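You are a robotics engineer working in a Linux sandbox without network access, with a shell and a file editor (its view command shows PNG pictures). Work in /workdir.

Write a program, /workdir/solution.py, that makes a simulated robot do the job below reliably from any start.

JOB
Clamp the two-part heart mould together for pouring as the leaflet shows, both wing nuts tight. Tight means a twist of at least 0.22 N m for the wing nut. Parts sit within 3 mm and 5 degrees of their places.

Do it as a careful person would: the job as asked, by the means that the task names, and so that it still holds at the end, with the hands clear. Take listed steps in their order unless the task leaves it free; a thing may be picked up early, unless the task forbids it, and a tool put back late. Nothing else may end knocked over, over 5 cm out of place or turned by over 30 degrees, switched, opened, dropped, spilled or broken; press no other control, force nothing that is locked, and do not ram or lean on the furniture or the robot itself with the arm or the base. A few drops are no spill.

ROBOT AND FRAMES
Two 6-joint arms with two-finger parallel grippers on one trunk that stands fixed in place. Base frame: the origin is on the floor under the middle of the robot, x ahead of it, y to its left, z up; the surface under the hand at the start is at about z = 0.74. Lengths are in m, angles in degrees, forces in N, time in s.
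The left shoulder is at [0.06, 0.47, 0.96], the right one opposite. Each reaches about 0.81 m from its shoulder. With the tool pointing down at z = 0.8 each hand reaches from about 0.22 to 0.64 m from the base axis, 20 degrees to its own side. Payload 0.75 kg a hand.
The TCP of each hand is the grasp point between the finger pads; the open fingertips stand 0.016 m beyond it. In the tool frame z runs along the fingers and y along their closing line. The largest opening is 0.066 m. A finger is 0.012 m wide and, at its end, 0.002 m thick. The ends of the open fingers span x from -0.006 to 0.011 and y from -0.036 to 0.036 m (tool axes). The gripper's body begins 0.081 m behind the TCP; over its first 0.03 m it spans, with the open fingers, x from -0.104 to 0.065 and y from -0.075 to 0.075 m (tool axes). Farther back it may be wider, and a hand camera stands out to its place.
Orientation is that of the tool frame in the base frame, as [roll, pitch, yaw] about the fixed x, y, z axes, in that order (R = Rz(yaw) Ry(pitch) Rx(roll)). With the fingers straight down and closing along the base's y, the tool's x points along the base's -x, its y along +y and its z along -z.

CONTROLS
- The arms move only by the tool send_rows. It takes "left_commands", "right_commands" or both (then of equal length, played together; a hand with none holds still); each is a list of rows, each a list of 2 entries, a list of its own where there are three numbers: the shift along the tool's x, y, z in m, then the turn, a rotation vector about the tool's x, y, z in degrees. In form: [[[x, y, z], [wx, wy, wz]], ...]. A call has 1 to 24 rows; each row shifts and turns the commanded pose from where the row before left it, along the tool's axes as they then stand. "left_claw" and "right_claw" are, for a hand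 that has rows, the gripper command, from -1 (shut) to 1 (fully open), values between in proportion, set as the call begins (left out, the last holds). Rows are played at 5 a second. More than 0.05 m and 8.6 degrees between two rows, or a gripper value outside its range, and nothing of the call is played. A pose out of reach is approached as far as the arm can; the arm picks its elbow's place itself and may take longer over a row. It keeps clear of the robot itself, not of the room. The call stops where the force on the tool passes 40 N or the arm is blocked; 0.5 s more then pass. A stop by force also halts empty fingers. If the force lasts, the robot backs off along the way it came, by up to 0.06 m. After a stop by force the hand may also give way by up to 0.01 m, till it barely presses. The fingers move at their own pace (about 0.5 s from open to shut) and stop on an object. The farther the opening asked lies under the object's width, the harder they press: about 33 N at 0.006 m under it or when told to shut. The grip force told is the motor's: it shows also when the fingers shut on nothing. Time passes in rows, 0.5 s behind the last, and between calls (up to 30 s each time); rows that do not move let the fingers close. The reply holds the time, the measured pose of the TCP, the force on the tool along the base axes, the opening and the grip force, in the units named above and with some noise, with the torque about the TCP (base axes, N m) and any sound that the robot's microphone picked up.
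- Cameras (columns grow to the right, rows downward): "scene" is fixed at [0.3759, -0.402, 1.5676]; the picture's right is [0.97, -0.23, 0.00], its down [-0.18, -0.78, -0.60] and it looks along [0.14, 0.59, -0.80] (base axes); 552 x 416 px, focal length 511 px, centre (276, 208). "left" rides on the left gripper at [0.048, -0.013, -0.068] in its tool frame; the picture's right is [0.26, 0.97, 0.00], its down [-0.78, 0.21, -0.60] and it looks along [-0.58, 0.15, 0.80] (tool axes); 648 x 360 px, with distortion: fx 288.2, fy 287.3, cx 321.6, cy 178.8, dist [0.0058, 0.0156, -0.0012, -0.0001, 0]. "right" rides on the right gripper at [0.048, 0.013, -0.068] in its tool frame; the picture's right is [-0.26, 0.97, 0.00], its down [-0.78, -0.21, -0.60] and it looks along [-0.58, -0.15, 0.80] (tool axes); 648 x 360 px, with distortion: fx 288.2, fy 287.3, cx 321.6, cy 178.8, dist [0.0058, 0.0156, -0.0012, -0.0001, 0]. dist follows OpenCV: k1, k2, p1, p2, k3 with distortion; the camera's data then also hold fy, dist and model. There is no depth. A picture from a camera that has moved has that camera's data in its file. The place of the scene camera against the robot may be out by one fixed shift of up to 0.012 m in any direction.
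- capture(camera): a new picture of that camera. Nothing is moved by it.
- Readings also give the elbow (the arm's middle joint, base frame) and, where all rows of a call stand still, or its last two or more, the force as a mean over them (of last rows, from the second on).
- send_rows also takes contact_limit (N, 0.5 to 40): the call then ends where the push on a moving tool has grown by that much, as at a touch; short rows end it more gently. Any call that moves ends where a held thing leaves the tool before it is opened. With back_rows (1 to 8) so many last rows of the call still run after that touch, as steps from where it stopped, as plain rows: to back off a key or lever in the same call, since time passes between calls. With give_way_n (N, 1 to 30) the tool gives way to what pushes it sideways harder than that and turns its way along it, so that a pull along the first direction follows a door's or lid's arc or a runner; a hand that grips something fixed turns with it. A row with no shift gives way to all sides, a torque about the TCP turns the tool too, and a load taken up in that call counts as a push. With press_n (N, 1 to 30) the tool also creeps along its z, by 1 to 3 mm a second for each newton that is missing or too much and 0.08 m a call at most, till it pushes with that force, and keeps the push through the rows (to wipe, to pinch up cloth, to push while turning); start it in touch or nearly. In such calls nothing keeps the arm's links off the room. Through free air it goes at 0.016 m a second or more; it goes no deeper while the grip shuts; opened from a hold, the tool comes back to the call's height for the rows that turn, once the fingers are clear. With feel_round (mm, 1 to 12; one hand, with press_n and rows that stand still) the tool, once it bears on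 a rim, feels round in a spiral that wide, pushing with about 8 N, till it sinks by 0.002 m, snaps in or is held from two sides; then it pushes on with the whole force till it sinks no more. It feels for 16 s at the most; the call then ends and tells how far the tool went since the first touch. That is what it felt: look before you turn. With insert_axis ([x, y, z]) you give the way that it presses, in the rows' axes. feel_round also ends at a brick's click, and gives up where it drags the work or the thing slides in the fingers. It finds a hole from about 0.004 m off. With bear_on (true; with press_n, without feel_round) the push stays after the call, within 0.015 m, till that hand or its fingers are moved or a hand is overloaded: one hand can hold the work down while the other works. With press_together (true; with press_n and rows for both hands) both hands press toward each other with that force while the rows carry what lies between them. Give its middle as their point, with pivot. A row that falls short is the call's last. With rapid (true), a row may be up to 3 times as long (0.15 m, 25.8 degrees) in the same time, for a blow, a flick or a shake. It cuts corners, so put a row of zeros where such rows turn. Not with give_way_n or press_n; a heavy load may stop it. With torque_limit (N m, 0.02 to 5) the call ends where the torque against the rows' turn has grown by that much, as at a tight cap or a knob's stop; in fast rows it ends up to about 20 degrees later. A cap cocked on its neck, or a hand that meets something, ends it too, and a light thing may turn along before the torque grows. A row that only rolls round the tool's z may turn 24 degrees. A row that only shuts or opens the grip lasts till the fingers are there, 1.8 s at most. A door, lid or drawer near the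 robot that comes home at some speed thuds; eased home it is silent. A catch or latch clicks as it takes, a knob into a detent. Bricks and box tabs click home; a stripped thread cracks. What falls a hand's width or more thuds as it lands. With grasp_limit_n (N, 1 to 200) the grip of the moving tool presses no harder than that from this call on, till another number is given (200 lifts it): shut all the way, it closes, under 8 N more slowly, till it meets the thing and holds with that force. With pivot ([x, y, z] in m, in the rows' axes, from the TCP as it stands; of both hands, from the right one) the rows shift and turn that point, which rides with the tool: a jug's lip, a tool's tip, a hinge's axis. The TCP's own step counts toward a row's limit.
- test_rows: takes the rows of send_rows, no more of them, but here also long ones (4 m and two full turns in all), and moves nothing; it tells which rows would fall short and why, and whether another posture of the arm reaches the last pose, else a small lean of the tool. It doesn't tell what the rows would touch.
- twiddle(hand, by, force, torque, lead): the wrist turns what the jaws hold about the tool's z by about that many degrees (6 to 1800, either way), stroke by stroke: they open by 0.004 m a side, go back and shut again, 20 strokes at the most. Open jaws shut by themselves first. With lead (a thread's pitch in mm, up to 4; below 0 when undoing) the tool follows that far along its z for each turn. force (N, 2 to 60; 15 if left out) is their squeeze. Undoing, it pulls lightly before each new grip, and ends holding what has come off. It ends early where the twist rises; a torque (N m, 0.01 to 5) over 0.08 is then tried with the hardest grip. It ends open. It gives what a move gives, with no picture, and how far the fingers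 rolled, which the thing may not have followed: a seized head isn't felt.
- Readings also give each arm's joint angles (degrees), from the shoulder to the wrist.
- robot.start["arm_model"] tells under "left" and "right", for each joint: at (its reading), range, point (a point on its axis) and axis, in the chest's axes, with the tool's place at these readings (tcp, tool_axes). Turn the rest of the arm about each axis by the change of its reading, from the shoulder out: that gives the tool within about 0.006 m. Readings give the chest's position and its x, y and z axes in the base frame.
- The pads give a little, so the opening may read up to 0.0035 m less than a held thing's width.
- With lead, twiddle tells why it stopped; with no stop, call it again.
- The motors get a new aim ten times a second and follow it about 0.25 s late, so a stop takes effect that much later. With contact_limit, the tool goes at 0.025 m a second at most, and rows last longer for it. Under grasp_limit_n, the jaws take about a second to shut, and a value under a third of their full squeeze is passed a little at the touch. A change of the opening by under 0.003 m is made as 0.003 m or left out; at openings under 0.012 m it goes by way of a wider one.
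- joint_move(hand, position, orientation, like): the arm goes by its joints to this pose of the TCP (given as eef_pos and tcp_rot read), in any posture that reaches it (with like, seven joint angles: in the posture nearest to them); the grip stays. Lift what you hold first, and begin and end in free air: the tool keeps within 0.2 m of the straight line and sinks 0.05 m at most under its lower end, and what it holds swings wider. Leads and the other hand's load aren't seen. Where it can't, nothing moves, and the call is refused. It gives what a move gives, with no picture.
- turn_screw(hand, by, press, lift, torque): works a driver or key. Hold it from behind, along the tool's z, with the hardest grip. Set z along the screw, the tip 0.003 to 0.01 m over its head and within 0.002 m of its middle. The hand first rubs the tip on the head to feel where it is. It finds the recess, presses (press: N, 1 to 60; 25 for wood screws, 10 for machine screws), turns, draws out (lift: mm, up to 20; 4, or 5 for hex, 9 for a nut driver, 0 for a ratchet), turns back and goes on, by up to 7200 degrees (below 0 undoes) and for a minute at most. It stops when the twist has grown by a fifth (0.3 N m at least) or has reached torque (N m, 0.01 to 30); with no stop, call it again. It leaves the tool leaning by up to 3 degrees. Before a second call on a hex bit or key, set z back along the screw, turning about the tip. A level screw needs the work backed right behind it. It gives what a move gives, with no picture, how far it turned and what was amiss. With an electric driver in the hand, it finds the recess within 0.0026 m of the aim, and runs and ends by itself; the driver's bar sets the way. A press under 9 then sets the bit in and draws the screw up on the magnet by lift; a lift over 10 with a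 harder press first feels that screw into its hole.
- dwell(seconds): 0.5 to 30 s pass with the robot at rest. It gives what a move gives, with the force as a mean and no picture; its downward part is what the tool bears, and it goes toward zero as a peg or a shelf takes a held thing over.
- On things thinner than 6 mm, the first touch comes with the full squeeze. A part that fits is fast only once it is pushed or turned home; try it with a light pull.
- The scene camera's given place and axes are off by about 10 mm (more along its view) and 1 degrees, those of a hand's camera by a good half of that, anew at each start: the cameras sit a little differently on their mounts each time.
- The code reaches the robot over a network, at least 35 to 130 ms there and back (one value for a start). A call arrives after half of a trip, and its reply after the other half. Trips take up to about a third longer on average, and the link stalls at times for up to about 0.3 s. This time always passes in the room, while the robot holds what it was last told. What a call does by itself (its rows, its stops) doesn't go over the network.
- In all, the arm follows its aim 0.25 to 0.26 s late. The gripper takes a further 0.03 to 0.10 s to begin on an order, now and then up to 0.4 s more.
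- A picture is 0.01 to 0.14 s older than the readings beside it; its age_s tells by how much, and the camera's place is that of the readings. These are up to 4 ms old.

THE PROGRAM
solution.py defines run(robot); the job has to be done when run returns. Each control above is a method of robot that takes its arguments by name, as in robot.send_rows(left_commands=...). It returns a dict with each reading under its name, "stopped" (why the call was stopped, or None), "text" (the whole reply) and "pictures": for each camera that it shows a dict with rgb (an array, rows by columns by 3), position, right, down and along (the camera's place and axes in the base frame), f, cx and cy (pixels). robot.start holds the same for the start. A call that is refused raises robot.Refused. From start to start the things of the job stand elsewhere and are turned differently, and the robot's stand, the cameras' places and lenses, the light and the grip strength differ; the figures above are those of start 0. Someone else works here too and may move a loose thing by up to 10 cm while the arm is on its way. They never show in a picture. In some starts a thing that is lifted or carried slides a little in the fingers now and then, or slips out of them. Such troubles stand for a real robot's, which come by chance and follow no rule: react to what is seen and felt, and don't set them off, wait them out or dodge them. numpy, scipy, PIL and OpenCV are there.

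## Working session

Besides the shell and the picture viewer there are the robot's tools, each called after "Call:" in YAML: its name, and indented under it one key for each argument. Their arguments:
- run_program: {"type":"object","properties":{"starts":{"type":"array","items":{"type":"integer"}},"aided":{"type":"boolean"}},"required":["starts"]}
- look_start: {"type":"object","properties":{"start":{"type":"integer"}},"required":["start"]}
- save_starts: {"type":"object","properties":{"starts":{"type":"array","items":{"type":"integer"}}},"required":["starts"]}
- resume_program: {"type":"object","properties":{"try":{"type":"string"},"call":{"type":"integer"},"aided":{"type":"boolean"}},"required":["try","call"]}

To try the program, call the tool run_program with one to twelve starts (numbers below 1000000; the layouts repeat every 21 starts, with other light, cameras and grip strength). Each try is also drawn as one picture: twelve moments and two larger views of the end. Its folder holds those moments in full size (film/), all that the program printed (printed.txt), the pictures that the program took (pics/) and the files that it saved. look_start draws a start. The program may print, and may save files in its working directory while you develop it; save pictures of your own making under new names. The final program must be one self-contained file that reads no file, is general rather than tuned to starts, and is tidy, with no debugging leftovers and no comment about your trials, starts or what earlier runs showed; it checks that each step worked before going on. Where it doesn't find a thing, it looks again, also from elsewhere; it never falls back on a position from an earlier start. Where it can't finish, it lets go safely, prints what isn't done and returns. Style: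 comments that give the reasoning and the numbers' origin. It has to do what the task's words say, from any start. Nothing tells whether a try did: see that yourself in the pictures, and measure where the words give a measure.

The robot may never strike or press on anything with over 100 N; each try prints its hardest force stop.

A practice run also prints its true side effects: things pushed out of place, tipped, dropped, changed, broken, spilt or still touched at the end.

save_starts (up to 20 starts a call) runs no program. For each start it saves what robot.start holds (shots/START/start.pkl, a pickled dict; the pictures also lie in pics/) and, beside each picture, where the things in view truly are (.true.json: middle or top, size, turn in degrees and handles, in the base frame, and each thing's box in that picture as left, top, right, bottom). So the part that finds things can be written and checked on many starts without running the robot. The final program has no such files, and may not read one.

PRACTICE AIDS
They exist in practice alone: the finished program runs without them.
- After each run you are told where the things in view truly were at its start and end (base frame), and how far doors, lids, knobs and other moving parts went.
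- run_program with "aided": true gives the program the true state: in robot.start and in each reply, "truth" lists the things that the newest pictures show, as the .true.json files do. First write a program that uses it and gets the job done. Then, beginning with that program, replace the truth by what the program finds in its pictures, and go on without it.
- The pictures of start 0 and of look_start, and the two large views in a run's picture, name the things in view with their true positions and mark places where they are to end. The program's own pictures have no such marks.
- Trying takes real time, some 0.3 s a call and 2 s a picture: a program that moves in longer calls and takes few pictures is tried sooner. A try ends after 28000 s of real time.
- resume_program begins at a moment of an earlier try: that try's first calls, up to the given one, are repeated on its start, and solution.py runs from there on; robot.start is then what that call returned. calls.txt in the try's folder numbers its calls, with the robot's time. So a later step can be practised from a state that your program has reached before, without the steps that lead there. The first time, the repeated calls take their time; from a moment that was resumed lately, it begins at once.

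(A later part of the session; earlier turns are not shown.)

```bash
cd /workdir/dev; wc -l src/*.py; cat src/e_plan.py
```

```text
   129 src/a_geom.py
   116 src/b_models.py
   243 src/c_vision.py
   479 src/d_world.py
   309 src/e_plan.py
   248 src/f_arm.py
   522 src/g_job.py
  2046 total


# ---------------------------------------------------------------- room for the hand

WIDEST = 0.066


def finger_points(opening):
    """Points all over both fingers, in the tool's frame."""
    points = []
    for z in (16.5, 11, 5, -2, -10, -19, -29, -40, -52, -65):
        back, front = np.interp(z, [-60, -39.5, 16.5], [-28, -22, -1.8]), np.interp(z, [-50, -24.5, 16.5], [22, 16.3, 8.2])
        outer = np.interp(z, [-70, -24.5, 16.5], [42, 19.7, 2])
        points.append(grid(np.linspace(back, front, 3), np.linspace(0, outer, 2 if z > -15 else 3), [z]))
    return np.vstack([finger(np.vstack(points), side, opening) for side in (-1, 1)]) * MM


# The gripper's rail, the box on one side of it, the camera on the other, and the wrist.
BODY = np.vstack([grid([-28, 0, 28], np.linspace(-75, 75, 8), [-78]),
                  grid([-104, -84, -64, -44], [-24, 0, 24], [-81]), grid([-104], [-24, 0, 24], [-105, -130]),
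                  grid([40, 64], [-28, -10, 10, 28], [-56]), grid([66], [-28, 0, 28], [-80, -105]),
                  grid([-45, 0, 45], [-45, 0, 45], [-140, -200])]) * MM


class Relief:
    """Height map of all that stands on the table, but for one thing and what the hands hold."""

    def __init__(self, world, without=None):
        heights = world.clutter.copy()
        for name in world.things():
            if name != without and world.parent[name] not in HANDS:
                for V, _ in shape_of(name).pieces:
                    points, mask = apply(world.where(name), V), np.zeros(MAP_SIZE, np.float32)
                    cells = np.round((points[:, :2] - MAP_CORNER) / CELL).astype(np.int32)[:, ::-1]
                    cv2.fillConvexPoly(mask, cv2.convexHull(cells), points[:, 2].max() - TABLE)
                    heights = np.maximum(heights, mask)
        # Widened, so that nothing slips between the points that stand for the hand.
        self.near, self.wide = (TABLE + cv2.dilate(heights, cv2.getStructuringElement(cv2.MORPH_ELLIPSE, (k, k))) for k in (5, 15))

    @staticmethod
    def above(heights, poses, points):
        """How far the lowest of the points stays over the map, for each pose."""
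        points = apply(poses, points)
        i, j = (np.clip(((points[..., k] - MAP_CORNER[k]) / CELL + 0.5).astype(int), 0, MAP_SIZE[k] - 1) for k in (0, 1))
        return (points[..., 2] - heights[i, j]).min(-1)

    def gap(self, tools, opening):
        """Room under a hand at work: the fingers may come close, the body keeps 8 mm more."""
        return np.minimum(self.above(self.near, tools, finger_points(opening)), self.above(self.wide, tools, BODY) - 0.008)

    def gap_in_passing(self, tools, opening, load):
        return self.above(self.wide, tools, np.vstack([finger_points(opening), BODY, load]))


def bulk(kind):
    """Points on the box round a part, no more than 15 mm apart."""
    low, high = SHAPES[kind].corners.min(0), SHAPES[kind].corners.max(0)
    return grid(*[np.linspace(a, b, int((b - a) / 0.015) + 2) for a, b in zip(low, high)])


def strain(world, hand, tools):
    """Cost of the arm's posture; infinite where it is out of reach or near a joint's end.

    Close to full stretch the tool's height wanders by millimetres, and with the wrist nearly
    straight its first and last joints swing wildly.
    """
    q, reach = world.joints_for(hand, tools)
    _, shoulder, elbow, roll, bend, spin = np.moveaxis(deg(q), -1, 0)
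    possible = ((reach < 0.597) & (shoulder < 66) & (elbow < 155) & (np.abs(roll) < 105)
                & (bend > 14) & (bend < 121) & (np.abs(spin) < 167))
    excess = [(reach - 0.54) / 0.025, np.abs(roll) / 70, (35 - bend) / 15, (bend - 105) / 15, (np.abs(spin) - 150) / 15]
    shunned = sum(8 * np.exp(-(np.abs(q - other).max(-1) / rad(15)) ** 2) for h, other in world.shunned if h == hand)
    return np.where(possible, sum(np.maximum(x, 0) ** 2 for x in excess) + shunned, np.inf)


def lean(tools):
    return deg(np.arccos(np.clip(-tools[..., 2, 2], -1, 1)))


def effort(world, relief, hand, tools, opening):
    """Cost of working at these tool poses, with the ways in and out: straight up, and back along the fingers."""
    cost = strain(world, hand, tools) + (lean(tools) / 28) ** 2
    for away in (lambda T: raised(T, 0.04), lambda T: T @ shift(z=-0.05)):
        ok = np.isfinite(cost)
        cost[ok] += 0.2 * strain(world, hand, away(tools[ok]))
    for back in (0, 0.015, 0.03):
        for part in np.array_split(np.flatnonzero(np.isfinite(cost)), len(cost) // 5000 + 1):
            cost[part] += np.where(relief.gap(tools[part] @ shift(z=-back), opening) < -0.2 * MM, np.inf, 0)
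    return cost


# ---------------------------------------------------------------- grasps

def grasp(point, angle, depth, flip):
    """Tool pose in a part's frame, closing along its y, with `point` `depth` mm behind the fingertips.

    The tool leans `angle` degrees from the part's z, and `flip` chooses the camera's side.
    """
    return shift(*np.array(point) * MM) @ turn(1, np.pi + rad(angle)) @ turn(2, np.pi * flip) @ shift(-PADS[0], 0, (depth - 16.5) * MM)


def flat_grasps(lowest, offsets=(0,)):
    """Across a slab's width, the lower corner of the fingertips `lowest` mm over its underside."""
    return [(grasp((x, 0, lowest + 5 * abs(np.sin(rad(a)))), a, 0, 0), abs(x) / 25)
            for x in offsets for a in range(-50, 51, 5)]


def askew(point, swivel, cant, angle):
    """A grasp that is turned by `swivel` about the vertical and tipped by `cant` toward one finger.

    The lower corner of the higher fingertip is level with `point`.
    """
    drop = 5 * abs(np.sin(rad(angle))) - 30 * abs(np.sin(rad(cant)))
    return shift(*np.array(point) * MM) @ shift(z=drop * MM) @ turn(2, rad(swivel)) @ turn(0, rad(cant)) @ grasp((0, 0, 0), angle, 0, 0)


def rough_flat_grasps(offsets, heights, swivels):
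    return [(askew((x, 0, z), swivel, cant, angle), (swivel / 14) ** 2 + (cant / 8) ** 2 + (x / offsets[-1]) ** 2 + (z - heights[0]) / 8)
            for x, z, swivel, cant, angle in grid(np.r_[offsets, -np.array(offsets[1:])], heights, np.r_[swivels, -np.array(swivels[1:])],
                                                  [0, -6, 6, -12, 12], [0, -15, 15, -30, 30, -36, 36, -40, 40, -44, 44, -48, 48])]


class Grip:
    """How a kind of part is taken: the opening before, the width read when it is held, and the grasps with their costs.

    Rough grasps are off centre or askew. They reach farther, but only serve to fetch a part nearer.
    """

    def __init__(self, opening, width, symmetries, grasps, rough=()):
        self.opening, self.width, self.symmetries = opening, width, np.array(symmetries)
        self.grasps, self.costs = (np.array(column) for column in zip(*grasps))
        self.rough, self.rough_costs = (np.array(column) for column in zip(*(rough or grasps)))


EITHER_WAY, SPINS = [np.eye(4), HALF_TURN], turn(2, rad(np.arange(0, 360, 10)))
GRIPS = {
    # The fingertips stay over the fence, over the pink half and over the blue half, which is wider than the bar.
    "pink": Grip(WIDEST, (0.051, 0.057), EITHER_WAY, flat_grasps(7), rough_flat_grasps([0, 15, 30], [4, 9, 14], [0, 7, 14, 20])),
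    "blue": Grip(WIDEST, (0.051, 0.057), EITHER_WAY, flat_grasps(6), rough_flat_grasps([0, 15, 30], [4, 8.5, 13], [0, 7, 14, 20])),
    "bar": Grip(0.058, (0.040, 0.045), EITHER_WAY, flat_grasps(1.8, (0, -20, 20, -40, 40)),
                rough_flat_grasps([0, 30, 55, 76], [-1, 1.8, 3.5], [0, 10, 20, 28])),
    # A standing pin is taken near its top. A lying one leaves room only for the very tips.
    "pin": Grip(0.024, (0.003, 0.0065), [*SPINS, *(SPINS @ shift(z=34 * MM) @ turn(0, np.pi))],
                [(grasp((0, 0, 28.5), a, 5.5, f), 0) for a in range(0, 56, 5) for f in (0, 1)]
                + [(grasp((-2.4, 0, 25), a, -5 * np.cos(rad(a)) / np.sin(rad(a)), f), 2) for a in (50, 55, 60, 90) for f in (0, 1)]),
    # A nut is taken by its wing tips, from any side: that lets it be stood up. Rough grasps of a lying
    # nut may span from one tip to the hub's foot. End on is the last resort, as a finger can wedge between the wings.
    "nut": Grip(0.054, (0.0345, 0.040), EITHER_WAY,
                [(turn(2, np.pi / 2) @ grasp((0, 0, 15), a, d, f), c) for a in range(0, 181, 5) for f in (0, 1) for d, c in [(5.5, 0), (4, 1)]],
                [(turn(0, -np.pi / 2) @ askew((-side * x, -z, -6.9), 90 + side * swivel, 0, angle), cost)
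                 for side in (-1, 1) for angle in range(-45, 46, 5)
                 for swivel, x, z, cost in [(12, 0, 14, 0.5), (24, 0, 13, 2), (43, 4.3, 10.3, 1), (78, 0, 8, 12), (90, 0, 8, 12)]]
                + [(turn(2, np.pi / 2) @ grasp((0, 0, 13), a, 2.5, f), 1) for a in range(65, 171, 5) for f in (0, 1)]),
    "funnel": Grip(WIDEST, (0.044, 0.050), SPINS, [(grasp((0, 0, 45), a, 8, f), 0) for a in range(0, 66, 5) for f in (0, 1)])}

# How a part may be set down on the way: (tilt when let go, tilt it comes to rest in, cost of the detour).
# A nut let go up to some 45 degrees off upright falls onto its foot, which spares the hand that much lean.
DETOURS = dict(pink=[(0, 0, 3)], blue=[(0, 0, 3)], bar=[(0, 0, 4)], pin=[(0, 0, 7), (90, 90, 6)],
               nut=[(0, 0, 3), (18, 0, 3.3), (33, 0, 4.5), (90, 90, 4), (117, 117, 6)], funnel=[(0, 0, 6), (65, 65, 8)])


# Where fingertips can drag a slab (mm from its middle): in a heart, in a hole, or on the bar where its rest bears it.
HOOKS = dict(pink=[-PIN_HOLE, PIN_HOLE], blue=[-PIN_HOLE, 0, PIN_HOLE], bar=[-45, 45])


def dragged(pose, lever, pull, gyration):
    """Where a sliding slab ends up when a point at `lever` from its middle is pulled along."""
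    for _ in range(8):
        aside = np.array([-lever[1], lever[0]])
        step = np.linalg.solve(np.eye(2) + np.outer(aside, aside) / gyration**2, pull / 8)
        spin = aside @ step / gyration**2
        pose, lever = nudged(pose, np.r_[step, 0, 0, 0, spin]), turn(2, spin)[:2, :2] @ lever
    return pose


class Route:
    """The cheapest way to get a thing to a goal pose, with either hand and as many new grips as it takes."""

    def __init__(self, world, name, goal):
        self.world, self.name, self.kind, self.grip = world, name, kind_of(name), GRIPS[kind_of(name)]
        self.lead_to(goal)
        self.origin, self.tries = world.where(name), 0
        self.rough, self.opening, grasps = False, self.grip.opening, self.grip.grasps
        taking = self.costs(self.pose())[0] + np.tile(self.grip.costs, 2)
        total = direct = taking + self.at_goal()
        if total.min() > 4.5:  # below that no detour can be cheaper
            total = taking + self.with_detours()
        if total.min() > 14:
            fetching = self.costs(self.pose(), grasps=self.grip.rough, opening=WIDEST)[0] + np.tile(self.grip.rough_costs, 2)
            fetching += 5 + min([onward.min() for *_, onward in self.stops], default=np.inf)
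            if fetching.min() < total.min():
                total, grasps, self.rough, self.opening = fetching, self.grip.rough, True, WIDEST
        self.cost, self.hand, self.grasp = total.min(), HANDS[total.argmin() // len(grasps)], grasps[total.argmin() % len(grasps)]
        self.direct, self.pull = self.cost >= direct.min(), None

    def pulls(self, hand):
        """Points to set shut fingertips on, each with the moves from there: (pull, where that leaves the thing)."""
        T, shape = self.pose(), shape_of(self.name)
        homeward = np.arctan2(*(self.world.pose[hand + " shoulder"] - T)[1::-1, 3])
        for x in HOOKS.get(self.kind, ()):  # a slab is pressed on, and drawn toward the shoulder
            pulls = [length * turn(2, angle)[:3, 0] for angle, length in grid(homeward + rad([0, -30, 30]), [0.028, 0.04])]
            yield (T @ [x * MM, 0, shape.corners[:, 2].max(), 1])[:3], [
                (pull, dragged(T, T[:2, 0] * x * MM, pull[:2], 0.55 * shape.radius)) for pull in pulls]
        corners, middle = apply(T, shape.corners), apply(T, shape.middle[None])[0]
        for way in turn(2, rad(np.arange(0, 360, 30)))[:, :3, 0] if self.kind not in HOOKS else ():  # a small part is pushed along
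            point = middle + way * (((corners - middle) @ way).min() - 0.011)
            yield np.r_[point[:2], corners[:, 2].min()], [((length + 0.018) * way, shift(*length * way) @ T) for length in (0.025, 0.04)]

    def plan_drag(self):
        """Shut fingertips reach farther than a grasp, and into narrower places. They move a thing to where it can be taken."""
        world, whole, drags = self.world, Relief(self.world), []
        T, box, heights = self.pose(), bulk(self.kind), self.relief.wide if self.kind in HOOKS else self.relief.near
        dip = apply(T, box)[:, 2].min() - apply(T, shape_of(self.name).corners)[:, 2].min()  # of a tilted part's box, under the part
        tips = np.array([turn(2, rad(yaw)) @ grasp((0, 0, 5 * np.sin(rad(a))), a, 0, flip)
                         for yaw, a, flip in grid(np.arange(0, 360, 10), np.arange(0, 51, 5), [0, 1])])
        for hand in HANDS:
            for point, moves in self.pulls(hand):
                tools = shift(*point) @ tips
                pressing = effort(world, whole, hand, raised(tools, MM), 0)
                for pull, end in moves if np.isfinite(pressing.min()) else ():
                    costs = pressing + sum(0.15 * effort(world, self.relief, hand, raised(shift(*pull / k) @ tools, MM), 0) for k in (1, 2))
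                    if np.isfinite(costs.min()) and self.relief.above(heights, end, box) > dip - 1.5 * MM:
                        taking = self.costs(end, grasps=self.grip.rough, opening=WIDEST)[0] + np.tile(self.grip.rough_costs, 2)
                        # Where one pull doesn't bring it within reach, another will follow.
                        further = 25 + 50 * np.linalg.norm((end - world.pose[hand + " shoulder"])[:2, 3])
                        drags.append((costs.min() + min(taking.min(), further) + 40 * np.linalg.norm(pull),
                                      hand, inv(T) @ tools[costs.argmin()], pull, end))
        if drags:
            self.cost, self.hand, self.grasp, self.pull, self.end = min(drags, key=lambda drag: drag[0])
            self.direct, self.opening = False, 0

    def pose(self):
        """The pose that grasps refer to. A lying nut that has rolled onto one wing is taken as if it lay level."""
        T = self.world.where(self.name)
        if self.kind == "nut" and abs(T[2, 2]) < 0.8:
            return T @ turn(2, -np.arctan(T[2, 0] / T[2, 1]))
        return T

    def lead_to(self, goal):
        self.goals = goal @ (SPINS[:18] if self.kind == "nut" else np.eye(4)[None])  # a nut fits at any turn
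        self.relief, self.stops = Relief(self.world, self.name), []

    def at_goal(self):
        return self.costs(np.eye(4), self.goals).min(0) + np.tile(self.awkward(self.grip.grasps), 2)

    def awkward(self, grasps):
        """Lean counts twice where the part has to fit. And a pin that leans toward the camera hides its own tip."""
        return (lean(grasps) / 25) ** 2 + 14 * (self.kind == "pin") * (grasps[..., 2, 0] > 0.16)

    def costs(self, pose, spots=np.eye(4)[None], grasps=None, hands=HANDS, opening=None):
        """Cost of each hand and grasp (columns) at the thing in a pose, carried over to each spot (rows)."""
        grasps, opening = self.grip.grasps if grasps is None else grasps, opening or self.grip.opening
        tools = pose @ self.grip.symmetries[:, None] @ grasps
        turns, which = np.nonzero(lean(tools) < 58)
        lowest = apply(spots[0] @ tools[turns, which], np.vstack([finger_points(opening), BODY]))[..., 2].min(-1)
        turns, which = turns[lowest > TABLE - 0.2 * MM], which[lowest > TABLE - 0.2 * MM]
        tools = (spots[:, None] @ tools[turns, which]).reshape(-1, 4, 4)
        out = np.full((len(hands), len(grasps), len(spots)), np.inf)
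        for h, hand in enumerate(hands):
            np.minimum.at(out[h], which, effort(self.world, self.relief, hand, tools, opening).reshape(len(spots), -1).T)
        return out.reshape(-1, len(spots)).T

    def with_detours(self):
        """Cost to the goal from each hand and grasp, by value iteration over the free spots of the table."""
        tables = []
        for dropped, rested, cost in DETOURS[self.kind]:
            yaws = [0] if rested == 0 and self.kind in ROUND else np.arange(0, 360 if dropped else 180, 20)
            step = 0.03 if self.kind == "bar" else 0.045  # there are few places for the long bar
            x, y, yaw = grid(np.arange(0.24, 0.58, step), np.arange(-0.405, 0.41, step), rad(yaws)).T
            spots, put, get = on_table(x, y, yaw), resting(self.kind, dropped), resting(self.kind, rested)
            points = apply(get, bulk(self.kind))
            spots = spots[self.relief.above(self.relief.wide, spots, points * [1.05, 1.15, 0]) > -MM]
            if len(spots):
                taking = self.costs(get, spots)
                # A small part may tumble as it is let go, so it gets more room where there is some.
                around = np.vstack([ring(r, 0) for r in (45, 60, 75)]) * MM
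                cost += 1.2 * (self.kind not in HOOKS) * (self.relief.above(self.relief.wide, spots, around) < -MM)
                tables.append((spots, put, get, taking if dropped == rested else self.costs(put, spots), taking, cost))
        ahead = direct = self.at_goal()
        for _ in range(4):
            self.stops = [(spots, put, get, cost + (taking + np.tile(self.grip.costs, 2) + ahead).min(1))
                          for spots, put, get, _, taking, cost in tables]
            ahead = np.min([direct] + [(table[3] + stop[3][:, None]).min(0) for table, stop in zip(tables, self.stops)], 0)
        return ahead

    def best_turn(self, poses, grasp):
        """Of all poses that look like these, the one that suits the hand best with this grasp, and its cost."""
        poses = (poses[..., None, :, :] @ self.grip.symmetries).reshape(-1, 4, 4)
        costs = effort(self.world, self.relief, self.hand, poses @ grasp, self.opening)
        return poses[costs.argmin()], costs.min()

    def destination(self, aside):
        """Where to take the thing as it now sits in the hand: (pose, pose it will come to rest in, or None at the goal)."""
        held, here = inv(self.world.pose[self.name]), self.world.where(self.name)[:2, 3]
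        pose, cost = self.best_turn(raised(self.goals, 0.002), held)  # a grip that is this much too deep does no harm
        cost += np.inf if self.rough or aside else self.awkward(held)
        if not self.stops and cost > 12:
            self.with_detours()
        options = [(cost, raised(pose, -0.002), None)]
        for spots, put, get, onward in self.stops:
            # Where the fingertips stand out under the part, it is let go that much over the table.
            over = MM - min(0, apply(put @ self.grip.symmetries @ held, finger_points(self.opening))[..., 2].min(1).max())
            if over < 0.014:
                costs = self.costs(raised(put, over), spots, held[None], [self.hand], self.opening)[:, 0] + onward + (over / 0.004) ** 2
                k = (costs + np.linalg.norm(spots[:, :2, 3] - here, axis=1)).argmin()
                pose = self.best_turn(raised(spots[k] @ put, over), held)[0]
                options.append((costs[k], raised(pose, -MM), spots[k] @ get @ inv(raised(spots[k] @ put, over)) @ pose))
        cost, pose, rest = min(options, key=lambda option: option[0])
        return (pose, rest) if np.isfinite(cost) else (self.origin, self.origin)
```

```bash
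cd /workdir/dev; cat src/g_job.py
```

```text
# ---------------------------------------------------------------- the job

ASTRIDE, CLEAR = 0.022, 0.052  # openings that pass round a nut's hub, and round its wings
IDLE = 43  # degrees that the fingers turn, from astride the wings, until their edges meet them
# The last joint trails its command by 7 degrees for each N m, which measures a twist better than the torque reading.
SNUG, TIGHT = 1.5, 3.0  # about 0.2 and 0.4 N m
# How often a part is lowered onto its seat, the fewest and most wriggles each time, and how high it may then read (mm):
# a seated part reads up to 3 mm high while the arm presses on it. Bar and funnel can stick a little short, too little
# to feel. But long wriggling wedges the funnel in, swings a pin round in the fingers, and lets a half drag the mould along.
FITTING = dict(pink=(7, 0, 4, 4.1), blue=(7, 0, 5, 4.2), bar=(4, 6, 14, 4.2), funnel=(4, 3, 5, 4.2), pin=(1, 0, 2, 3.3), nut=(4, 0, 14, 3.3))
# The leaflet's order: (what is done, the part, how far it is turned if it's a nut). The first nut waits just
# over the bar and both are made snug before either is tightened, so that the bar stays level.
STEPS = [("lay the pink half in the fence", "pink", {}), ("set the first pin", "pin 1", {}), ("set the second pin", "pin 2", {}),
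         ("lay the blue half on", "blue", {}), ("lay the bar on", "bar", {}),
         ("run the first nut down", "nut 1", dict(gap=0.6 * MM)), ("run the second nut down", "nut 2", dict(lag=SNUG)),
         ("tighten the first nut", "nut 1", dict(lag=TIGHT)), ("tighten the second nut", "nut 2", dict(lag=TIGHT)),
         ("set the funnel in", "funnel", {})]
DEAR = 30  # a route that costs more has the arm at the ends of its range
SIDE = dict(left=1, right=-1)
# x, y, z, yaw and pitch of the left hand for pictures of its half of the table. The right hand mirrors them.
SURVEY = [(0.26, 0.27, 1.0, -60, -10), (0.46, 0.26, 1.0, -60, -10), (0.36, 0.14, 1.0, 15, -10)]


class Unfinished(Exception):
    """The job can't be finished."""


class Job:
    def __init__(self, robot):
        self.world = World({h: shoulder_of(robot.start, h) for h in HANDS}, {h: mount_of(robot.start, h) for h in HANDS})
        self.arms = {hand: Arm(robot, self.world, hand) for hand in HANDS}
        self.parked, self.todo, self.route, self.surveyed = set(), list(STEPS), None, False

    # ------------------------------------------------------------ looking

    def park(self, hand):
        if hand not in self.parked:
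            self.arms[hand].travel(pointing_down(0.27, 0.43 * SIDE[hand], 1.02, 0))
            self.parked.add(hand)

    def use(self, hand):
        """One hand works at a time, while the other waits out of its way."""
        self.park(HANDS[hand == "left"])
        self.parked.discard(hand)
        return self.arms[hand]

    def viewpoint(self, place, distance, hands=HANDS, turned=0):
        """A hand and its pose for a picture of a place. `turned` picks another side to look from."""
        world, options = self.world, []
        relief, (yaw, slant) = Relief(world), rad(grid(np.arange(0, 360, 15), np.arange(18, 56, 9))).T
        for hand in hands:
            cameras = shift(*place) @ turn(2, yaw) @ turn(0, np.pi + slant) @ shift(z=-distance)
            tools = cameras @ inv(world.pose[hand + " camera"])
            cost = strain(world, hand, tools) + (lean(tools) / 40) ** 2 + ((deg(slant) - 25) / 20) ** 2
            cost += 2 * (turned > 0) * np.cos(yaw - 2.1 * turned) + 5 * (world.held(hand) is not None)
            cost[relief.gap_in_passing(tools, WIDEST, np.zeros((0, 3))) < 0.02] = np.inf
            options.append((cost.min(), hand, tools[cost.argmin()]))
        cost, hand, tool = min(options, key=lambda option: option[0])
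        return (hand, tool) if np.isfinite(cost) else None

    def look_from(self, hand, tool, survey=False):
        arm = self.use(hand)
        arm.travel(tool)
        if not self.world.held(hand):
            arm.grip(WIDEST)
        return arm.look(survey)

    def survey(self, needed):
        """Look the table over until these things are found: where one was last, from high up, then from close by.

        The first survey finds all parts and takes all the high views, to map what else stands about.
        """
        world = self.world

        def missing():
            return [name for name in (needed if self.surveyed else THINGS[:-1]) if not world.knows(name)]

        if self.surveyed and not missing():
            return
        views = [self.viewpoint([*T[:2, 3], TABLE + 0.02], 0.26) for name, T in world.last.items() if name not in world.pose]
        views += [(hand, pointing_down(x, y * SIDE[hand], z, yaw * SIDE[hand], pitch))
                  for hand in HANDS[::-1] for x, y, z, yaw, pitch in SURVEY]
        closer = (self.viewpoint([x, y, TABLE], 0.24, turned=turned)
                  for turned in (0, 1) for y in (-0.1, -0.28, 0.08, 0.26, -0.42, 0.42) for x in (0.62, 0.46, 0.3))
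        for k, view in enumerate(itertools.chain(views, closer)):
            if k == len(views) + 18:
                world.doubted.clear()
            if not missing() and (self.surveyed or k >= len(views)):
                break
            if view:
                with contextlib.suppress(Refusal):
                    self.look_from(*view, survey=True)
            if k == len(views) - 1:
                world.chart()
        world.chart()
        if missing():
            raise Unfinished("can't find " + ", ".join(missing()))
        self.surveyed = True

    def confirm(self, name):
        """Look at a thing from up to three sides. Where none shows it, it counts as lost."""
        place = apply(self.world.where(name), shape_of(name).middle[None])[0]
        for turned in range(3):
            view = self.viewpoint(place, 0.15 + shape_of(name).radius, turned=turned)
            if view and name in self.look_from(*view):
                return
            if not self.world.knows(name):
                break
        self.world.doubt(name)
        raise Trouble(f"{name} is not where it was")

    # ------------------------------------------------------------ picking and placing

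    def place_of(self, name):
        host = SEATS[name].host
        if not self.world.knows(host):
            raise Trouble(f"{host} is not where it was")
        return self.world.where(host) @ SEATS[name].pose

    def placed(self, name):
        """Within 2.5 mm and 3 degrees of its place, which leaves a margin to the 3 mm and 5 degrees allowed.

        The blue half has less, since at 2.2 mm it makes the pins lean by 5 degrees.
        """
        if not self.world.knows(name) or self.world.parent[name] != SEATS[name].host:
            return False
        off = inv(SEATS[name].pose) @ self.world.pose[name]
        askew = off[2, 2] if kind_of(name) in ROUND + ("nut",) else min(off[2, 2], abs(off[0, 0]))
        if name in NUTS:  # the thread will right a loose nut, and holds one that is lower
            return off[2, 3] < -0.002 or np.linalg.norm(off[:2, 3]) < 0.002 and off[2, 3] < 0.0025 and askew > np.cos(rad(9))
        near = np.linalg.norm(off[:2, 3]) < (0.0017 if name == "blue" else 0.0025)
        return near and -0.0035 < off[2, 3] < 0.0015 and askew > np.cos(rad(3))

    def approach(self, arm, route):
        """Bring the hand to 30 mm from its grasp, with two looks on the way. Gives the grasp's pose by those."""
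        name = route.name
        planned = goal = route.pose() @ route.grasp
        arm.grip(route.opening)
        for back in (0.075, 0.03):
            arm.travel(goal @ shift(z=-back))
            if name not in arm.look():
                self.world.shunned.append((arm.hand, arm.q))
                raise Trouble(f"{name} does not show")
            goal = route.pose() @ route.grasp
            if np.linalg.norm(difference(goal, planned) * [1, 1, 1, 0.08, 0.08, 0.08]) > 0.018:
                raise Trouble(f"{name} has moved")
        return goal

    def drag(self, arm, route):
        goal = self.approach(arm, route)
        arm.advance(raised(goal, 0.007), PADS, DOWN, 0.012, 0.003)
        arm.align(goal, PADS, DOWN, 0.0015)
        arm.advance(raised(goal, -0.005), PADS, DOWN, 0.004, nudges=0)
        start = raised(goal, arm.miss(goal, PADS)[2] - 0.003)  # the soft joints turn these 3 mm into some 3 N
        for share in np.linspace(0.2, 1, 5):
            arm.goto(arm.joints(shift(*route.pull * share) @ start))
            note("  drag", arm.miss(shift(*route.pull * share) @ goal, PADS)[:3] / MM, arm.reply[arm.hand + "_contact_force"])  #D
        arm.withdraw(-DOWN, [0.008, 0.04])
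        self.world.put(route.name, None, route.end, 4 * SHOVED)
        arm.grip(WIDEST)
        arm.look()
        self.confirm(route.name)

    def take(self, arm, route):
        world, name = self.world, route.name
        world.pose[name] = world.pose[name] @ inv(route.pose()) @ route.best_turn(route.pose(), route.grasp)[0]
        goal = self.approach(arm, route)
        way, small = goal[:3, 2], route.kind in ("pin", "nut", "funnel")
        arm.advance(goal @ shift(z=-0.016), PADS, way, 0.02, 0.003)
        arm.align(goal, PADS, way, 0.0012 if small else 0.002)
        arm.advance(goal, PADS, way, 0.006)
        arm.align(goal, PADS, way, 0.0009 if small else 0.002)
        arm.grip(0)
        low, high = route.grip.width
        note("width", arm.width)  #D
        route.origin = world.where(name)
        if low < arm.width < high:
            world.clamp(name, arm.hand)
        elif route.rough and 0.008 < arm.width < WIDEST - 0.001:
            world.attach(name, arm.hand)
            world.loosen(name, ASKEW)
        else:
            world.loosen(name, SHOVED)
            world.shunned.append((arm.hand, arm.q))
            self.let_go(arm, route.opening)
            raise Trouble(f"missed {name}")
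        route.width = arm.width
        arm.withdraw(-DOWN, [0.003, 0.016, 0.04] if route.kind == "pin" else [0.004, 0.035])

    def let_go(self, arm, opening):
        arm.grip(opening)
        arm.withdraw(-arm.tool[:3, 2], [0.004, 0.025, 0.06])

    def inspect(self, arm, route):
        """A picture tells how the part sits in the fingers now, and where its place is."""
        shifted = abs(arm.width - route.width) > 0.0025
        if shifted:
            route.width, route.rough = arm.width, True
            self.world.loosen(route.name, 4 * ASKEW)
        arm.look()
        if shifted:
            raise Trouble(f"{route.name} has shifted in the fingers")

    def set_down(self, arm, route, pose, rest):
        """Leave a part on the table, for a better grip or for the other hand."""
        world, name = self.world, route.name
        arm.travel(raised(pose @ inv(world.pose[name]), 0.035))
        self.inspect(arm, route)
        goal, point = pose @ inv(world.pose[name]), world.pose[name][:3, 3]
        arm.advance(raised(goal, 0.008), point, DOWN, 0.015, 0.003)
        arm.advance(goal, point, DOWN, 0.004, 0.001 if name in NUTS else 0.0005, nudges=name not in NUTS)  # a push would flip a nut out
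        world.put(name, None, shift(*np.r_[arm.miss(goal, point)[:2], 0]) @ rest, SHOVED / 4)
        self.let_go(arm, route.opening)
        if name not in arm.look() and world.knows(name):  # it has come to rest in another way
            world.forget(name)

    def target(self, name, turned, aside=(0, 0)):
        """The tool's pose that seats a held part, turned in a way that fits, and the part's place in the tool's frame."""
        held = self.world.pose[name]
        return shift(*aside) @ self.place_of(name) @ turned @ inv(held), held[:3, 3]

    def lower(self, arm, route, turned, aside):
        """One try at a seat. Gives how high over it the two ends of the part have stayed."""
        world, name, seat = self.world, route.name, SEATS[route.name]
        goal, point = self.target(name, turned, aside)
        arm.advance(raised(goal, seat.entry + 0.009), point, DOWN, 0.02, 0.003)
        self.inspect(arm, route)
        goal, point = self.target(name, turned, aside)
        arm.advance(raised(goal, seat.entry + (0.004 if seat.length else 0.003)), point, DOWN, 0.004, 0.0015)
        arm.align(goal, point, DOWN, 0.0007, seat.length)
        left = arm.settle(goal, point, seat.length, min(0.65 * seat.entry, 0.0033), *FITTING[route.kind][1:3])
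        if name in NUTS and abs(arm.width - route.width) > 0.0025:  # its stud has twisted it round, and holds it now
            return np.zeros(2)
        if seat.length:
            world.loosen("base", DRAGGED)
        # A long part that lands on one end turns in the fingers, so the tool's height alone may deceive.
        self.inspect(arm, route)
        ends = apply(inv(self.place_of(name)) @ world.where(name), np.outer([-1, 1], [seat.length, 0, 0]))[:, 2]
        note("left", round(left / MM, 1), "proud", round(ends.max() / MM, 1), round(ends.min() / MM, 1))  #D
        return ends

    def centre(self, arm, route, turned):
        """The pins lean by 6 degrees rather than centre the blue half. So it is eased up and centred before it is let go."""
        height = arm.miss(*self.target(route.name, turned))[2] + 0.002
        for _ in range(4):
            goal, point = self.target(route.name, turned)
            note("  centre", arm.miss(goal, point) / [MM, MM, MM, *rad([1, 1, 1])])  #D
            if np.linalg.norm(across(DOWN, PIN_HOLE * MM) @ arm.miss(goal, point)) < 0.0008:
                break
            arm.steer(raised(goal, height), point)
            arm.align(goal, point, DOWN, 0.0005, PIN_HOLE * MM)
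            self.inspect(arm, route)

    def insert(self, arm, route, pose):
        world, name, seat = self.world, route.name, SEATS[route.name]
        turned, (attempts, *_, highest) = inv(route.goals[0]) @ pose, FITTING[route.kind]
        # The funnel has to pass the bar's hole and then the blue half's, which may lie 2 mm apart.
        aside = middle = (world.where("blue") - world.where("bar"))[:2, 3] / 3 if name == "funnel" else np.zeros(2)
        over = max(seat.entry, STUD_TOP * MM + TABLE - pose[2, 3] if seat.length else 0)
        arm.travel(raised(self.target(name, turned, aside)[0], over + 0.025))
        self.inspect(arm, route)
        for attempt in range(attempts):
            ends = self.lower(arm, route, turned, aside)
            if ends.max() < highest * MM:
                break
            arm.withdraw(-DOWN, [0.003, seat.entry + 0.016 - arm.miss(*self.target(name, turned))[2]])
            if name not in NUTS:  # a large part hides its place, so it is tried all round, on a widening spiral
                aside = middle + turn(2, 2.4 * attempt + route.tries)[:2, 0] * (1.2 + 0.2 * attempt if seat.length else 1) * MM
            if name == "pink" and np.ptp(ends) > 0.003:  # its high end has landed on the fence
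                aside = aside + 0.0015 * np.sign(ends[0] - ends[1]) * world.where(name)[:2, 0]
        else:
            if name in PINS:
                world.loosen(name, SWUNG / 4)
            route.tries += seat.length > 0  # a slab is set down, to have a look at its place
            raise Trouble(f"{name} does not go in")
        if name == "blue":
            self.centre(arm, route, turned)
        # Counting a nut's turns tells its height better than pictures do, so they aren't let change it.
        unsure = spread([seat.play, seat.play, dict(bar=1.5, funnel=2, nut=0).get(route.kind, 0.2)], [0.4, 0.4, 12 if name in NUTS else 0.5])
        world.put(name, seat.host, seat.pose @ turned if name in NUTS else seat.pose, unsure)
        self.let_go(arm, route.opening)
        if name not in arm.look() or route.kind in ROUND or not self.placed(name):  # a round part's height only shows from a second side
            self.confirm(name)
        note("placed?", name, self.placed(name), untwist(inv(seat.pose) @ world.pose[name]) / [MM, MM, MM, *rad([1, 1, 1])])  #D

    def plan(self, name):
        """A route for a part. Where no grasp gets at it, a neighbour is put aside, or else the part is dragged."""
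        world = self.world
        route, outline = Route(world, name, self.place_of(name)), apply(world.where(name), bulk(kind_of(name)))
        for other in SEATS if np.isinf(route.cost) else ():
            if other != name and world.knows(other) and world.parent[other] is None:
                apart = np.linalg.norm((apply(world.where(other), bulk(kind_of(other)))[:, None] - outline)[..., :2], axis=2).min()
                if apart < 0.022 and (aside := Route(world, other, world.where(other))).cost < DEAR:
                    return aside
        if route.cost > DEAR and (route.kind in HOOKS or world.parent[name] is None):
            route.plan_drag()
        return route

    def pick(self, name):
        self.route = route = self.plan(name)
        name = self.world.watched = route.name
        note("route", name, route.hand, round(route.cost, 1), route.rough, (route.grasp[:3, 3] / MM).round(), lean(route.grasp).round())  #D
        if not np.isfinite(route.cost):
            self.world.doubt(name)
            raise Trouble(f"{name} is out of reach")
        arm = self.use(route.hand)
        if name not in PINS + NUTS and route.direct:
            # A large part in the hand hides its place, so the empty hand looks at it first, from the posture it will have there.
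            arm.travel(raised(route.best_turn(route.goals, route.grasp)[0] @ route.grasp, 0.085))
            arm.look()
        if route.pull is None:
            self.take(arm, route)
            self.inspect(arm, route)
        else:
            self.drag(arm, route)

    def carrying(self):
        return self.route is not None and self.world.held(self.route.hand) is not None

    def put(self, aside=False):
        """Take the part in the hand to its seat, or a step on the way there. After two failures it gets a new grip."""
        route, arm = self.route, self.use(self.route.hand)
        self.world.watched = route.name
        if route.tries and self.world.knows(SEATS[route.name].host):
            route.lead_to(self.place_of(route.name))
        route.tries += 1
        pose, rest = route.destination(aside or route.tries > 2)
        note("destination", pose[:3, 3].round(3), rest is None)  #D
        if rest is None:
            self.insert(arm, route, pose)
        else:
            self.set_down(arm, route, pose, rest)

    # ------------------------------------------------------------ turning the nuts

    def station(self, name):
        """The hand that turns a nut, and its pose on the base for a seated nut, with the last joint at zero.

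        That joint's axis runs through the middle of the wings, and the fingertips stay 7 mm over
        the bar, or more where the hand has to lean for the reach.
        """
        world, options = self.world, []
        side, slant = rad(grid(np.arange(0, 360, 15), np.arange(0, 21, 2))).T
        tools = self.place_of(name) @ shift(z=10 * MM) @ turn(2, side) @ turn(1, np.pi - slant) @ shift(z=-(6 + 12 * np.sin(slant)) * MM)
        for hand in HANDS:
            unrolled = tools @ turn(2, -world.joints_for(hand, tools)[0][:, 5])
            cost = strain(world, hand, unrolled) + (deg(slant) / 8) ** 2 + 0.5 * (hand in self.parked)
            options.append((cost.min(), hand, inv(world.where("base")) @ unrolled[cost.argmin()]))
        cost, hand, station = min(options, key=lambda option: option[0])
        note("station", name, hand, round(cost, 1), lean(station).round())  #D
        if not np.isfinite(cost):
            raise Unfinished(f"{name} can't be reached on its stud")
        return hand, station

    def screw(self, name, gap=-np.inf, lag=SNUG):
        """Run a nut down until it is `gap` over the bar or resists with that `lag` of the last joint.

        The fingers don't grip it, as the hand can't keep to its axis: astride the hub, they push
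        the wings round with their edges, half a turn at a stroke.
        """
        world, (hand, station) = self.world, self.station(name)
        arm, mould = self.use(hand), world.where("base")[:2, 3]

        def astride(least=-165):
            """The nut's height over the bar, and the last joint's angle and the hand's pose astride its wings."""
            height, wings = world.pose[name][2, 3] - BAR_TOP, (inv(station) @ world.pose[name])[:2, 0]
            start = (deg(np.arctan2(wings[1], wings[0])) - least) % 180 + least
            return height, start, world.where("base") @ raised(station, 0.7 * height) @ turn(2, rad(start))

        def look():
            shown = name in arm.look()
            if not self.placed(name) or np.linalg.norm(world.where("base")[:2, 3] - mould) > 0.012:
                raise Trouble(f"{name} has moved")
            return shown

        arm.grip(CLEAR)
        arm.travel(astride()[2] @ shift(z=-0.04))
        if not look():
            raise Trouble(f"{name} does not show")
        goal = astride()[2]
        arm.advance(goal, np.zeros(3), goal[:3, 2], 0.012, 0.002)
        # While the hand rolls, the other joints creep to the middle of their friction bands. The trim learns where that is.
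        trim, rolled, unseen = rad([0, 0.12, 0.1, 0, 0, 0]), False, 0
        for _ in range(40):
            q = arm.joints(astride()[2])
            if not rolled:
                arm.goto(q)
            command = q + arm.band(q)[0] + trim
            arm.aim(command)
            trim[:5] = np.clip(trim + 0.3 * rolled * (q - arm.q), -rad(0.6), rad(0.6))[:5]
            unseen = 0 if look() else unseen + 1
            height, start, goal = astride(deg(arm.q[5]) - 90)
            miss = arm.miss(goal, np.zeros(3))
            astray = max(np.linalg.norm(miss[:3]) / 0.003, np.linalg.norm(miss[3:]) / rad(20))
            note("stroke", round(start), "gap", round(height / MM, 2), miss[:3] / MM, round(astray, 1), unseen)  #D
            if unseen > 3 or astray > 2 and not rolled:
                raise Trouble(f"the fingers aren't astride {name}")
            if astray > 1 and rolled:
                rolled = False
                continue
            way = min((height - gap) / PITCH * 360, 180, 165 - IDLE - start)
            if way < 40:
                break
            resists, rolled = self.stroke(arm, command, start + IDLE, start + IDLE + way, lag, height < 0.0015), True
            turned = max(deg(arm.q[5]) - start - IDLE, 0)
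            world.pose[name] = raised(world.pose[name], -min(PITCH * turned / 360, height + 0.3 * MM)) @ turn(2, -rad(turned))
            world.loosen(name, SPUN / 16)
            if not np.allclose(arm.command[:5], command[:5]) or resists:  # a stop has cleared the command
                arm.aim(np.r_[command[:5], arm.q[5] - rad(10)])
            if resists and height < 0.003:
                world.loosen("base", 4 * DRAGGED)
                break
            if resists:
                raise Trouble(f"{name} binds on its way down")
            arm.grip(CLEAR)
        else:
            raise Trouble(f"{name} does not go down")
        self.let_go(arm, CLEAR)

    def stroke(self, arm, command, touch, end, lag, slowly):
        """One push of the wings, between two angles of the last joint. Gives whether they came to resist with that lag."""
        # A stop acts 0.25 s late and the twist grows by 0.014 N m a degree, so a nut near its seat is turned slowly.
        ends = [touch - 15, *np.arange(touch + 85, end, 100), end] if slowly else [end]
        for k, angle in enumerate(ends):
            ran = arm.roll(angle - deg(arm.command[5]), ASTRIDE, 5 if k else 23, torque_limit=0.2)
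            note("  rolled", ran, deg(arm.q[5]).round(1), deg(arm.command[5] - arm.q[5]).round(1), arm.width, arm.reply[arm.hand + "_ft_torque"])  #D
            if not ran:
                break
        if ran or "left the tool" in arm.reply["stopped"]:  # that stop comes from a wing sliding off a finger
            return False
        angle, trails = deg(arm.q[5]), [0]
        for _ in range(50):
            if angle > 164 or np.less(trails, 1.1).sum() > 4:
                break
            if arm.aim(np.r_[command[:5], rad(angle + 5)]):
                angle += 5
                trails.append(angle - deg(arm.q[5]))
                note("  step", round(angle), round(trails[-1], 1), arm.width, arm.reply[arm.hand + "_ft_torque"])  #D
            # The nut sticks and slips, so the last two steps count together.
            if np.mean(trails[-2:]) > lag or trails[-1] > 1.5 * lag:
                return True
        return False

    # ------------------------------------------------------------ the steps

    def due(self, name):
        """The part to work on for a step: an earlier one that has come out, if nothing covers it yet."""
        top = max([seat.layer for other, seat in SEATS.items() if self.world.parent.get(other) == seat.host], default=0)
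        return next(other for other, seat in SEATS.items() if other == name or seat.layer >= top and not self.placed(other))

    def recover(self, name):
        """Get the working hand clear, and find out where the part and the mould are now."""
        for hand in set(HANDS) - self.parked:
            arm = self.arms[hand]
            if self.world.held(hand):
                arm.withdraw(-DOWN, [0.004, 0.03])
            else:  # the fingers may still pinch what has slipped out of them
                self.let_go(arm, max(arm.width, 0.024))
        if self.world.on_stud(name):  # the count of its turns may be out
            self.world.loosen(name, spread([0, 0, 1.5], 0))
        for thing in (name, self.world.stack()[-1]):
            if self.world.knows(thing) and not self.carrying():
                self.confirm(thing)

    def step(self, name, **turning):
        """Fit a part, and turn it if it's a nut. After any trouble, look again and go on from what shows."""
        part, shaken = name, False
        for _ in range(18):
            try:
                if shaken:
                    self.recover(part)
                self.survey(["base"])
                part = self.world.watched = self.due(name)
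                self.survey([SEATS[part].host, part])
                if self.placed(part) and not self.carrying():
                    return turning and self.screw(name, **turning)
                if not self.carrying():
                    self.pick(part)
                if self.carrying():
                    self.put(aside=self.route.name != part)
                shaken = False
            except Trouble as trouble:
                note("TROUBLE", trouble)  #D
                shaken = True
        raise Unfinished(f"{name} can't be fitted")

    def assemble(self):
        while self.todo:
            label, name, turning = self.todo[0]
            checkpoint(self, label)  #D
            self.step(name, **turning)
            del self.todo[0]

    def leave(self):
        """Set down what a hand still holds, and take both hands clear of the work."""
        for attempt in range(6):
            try:
                if self.carrying() and attempt < 3:
                    self.put(aside=True)
                elif self.carrying():  # no free spot is within reach, so it goes straight down onto what is there
                    arm, name = self.arms[self.route.hand], self.route.name
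                    arm.advance(raised(arm.tool, TABLE - arm.tool[2, 3]), PADS, DOWN, 0.004, nudges=0)
                    self.world.forget(name)
                    self.let_go(arm, WIDEST)
                for hand in HANDS:
                    self.park(hand)
                return
            except Trouble as trouble:
                print(f"While clearing the hands: {trouble}.")


def run(robot):
    job = Job(robot)
    try:
        job.assemble()
        print("The mould is clamped, both nuts are tight and the funnel is in.")
    except Unfinished as reason:
        print(f"Stopped: {reason}. Not done: {', '.join(label for label, *_ in job.todo)}.")
    finally:
        job.leave()
```

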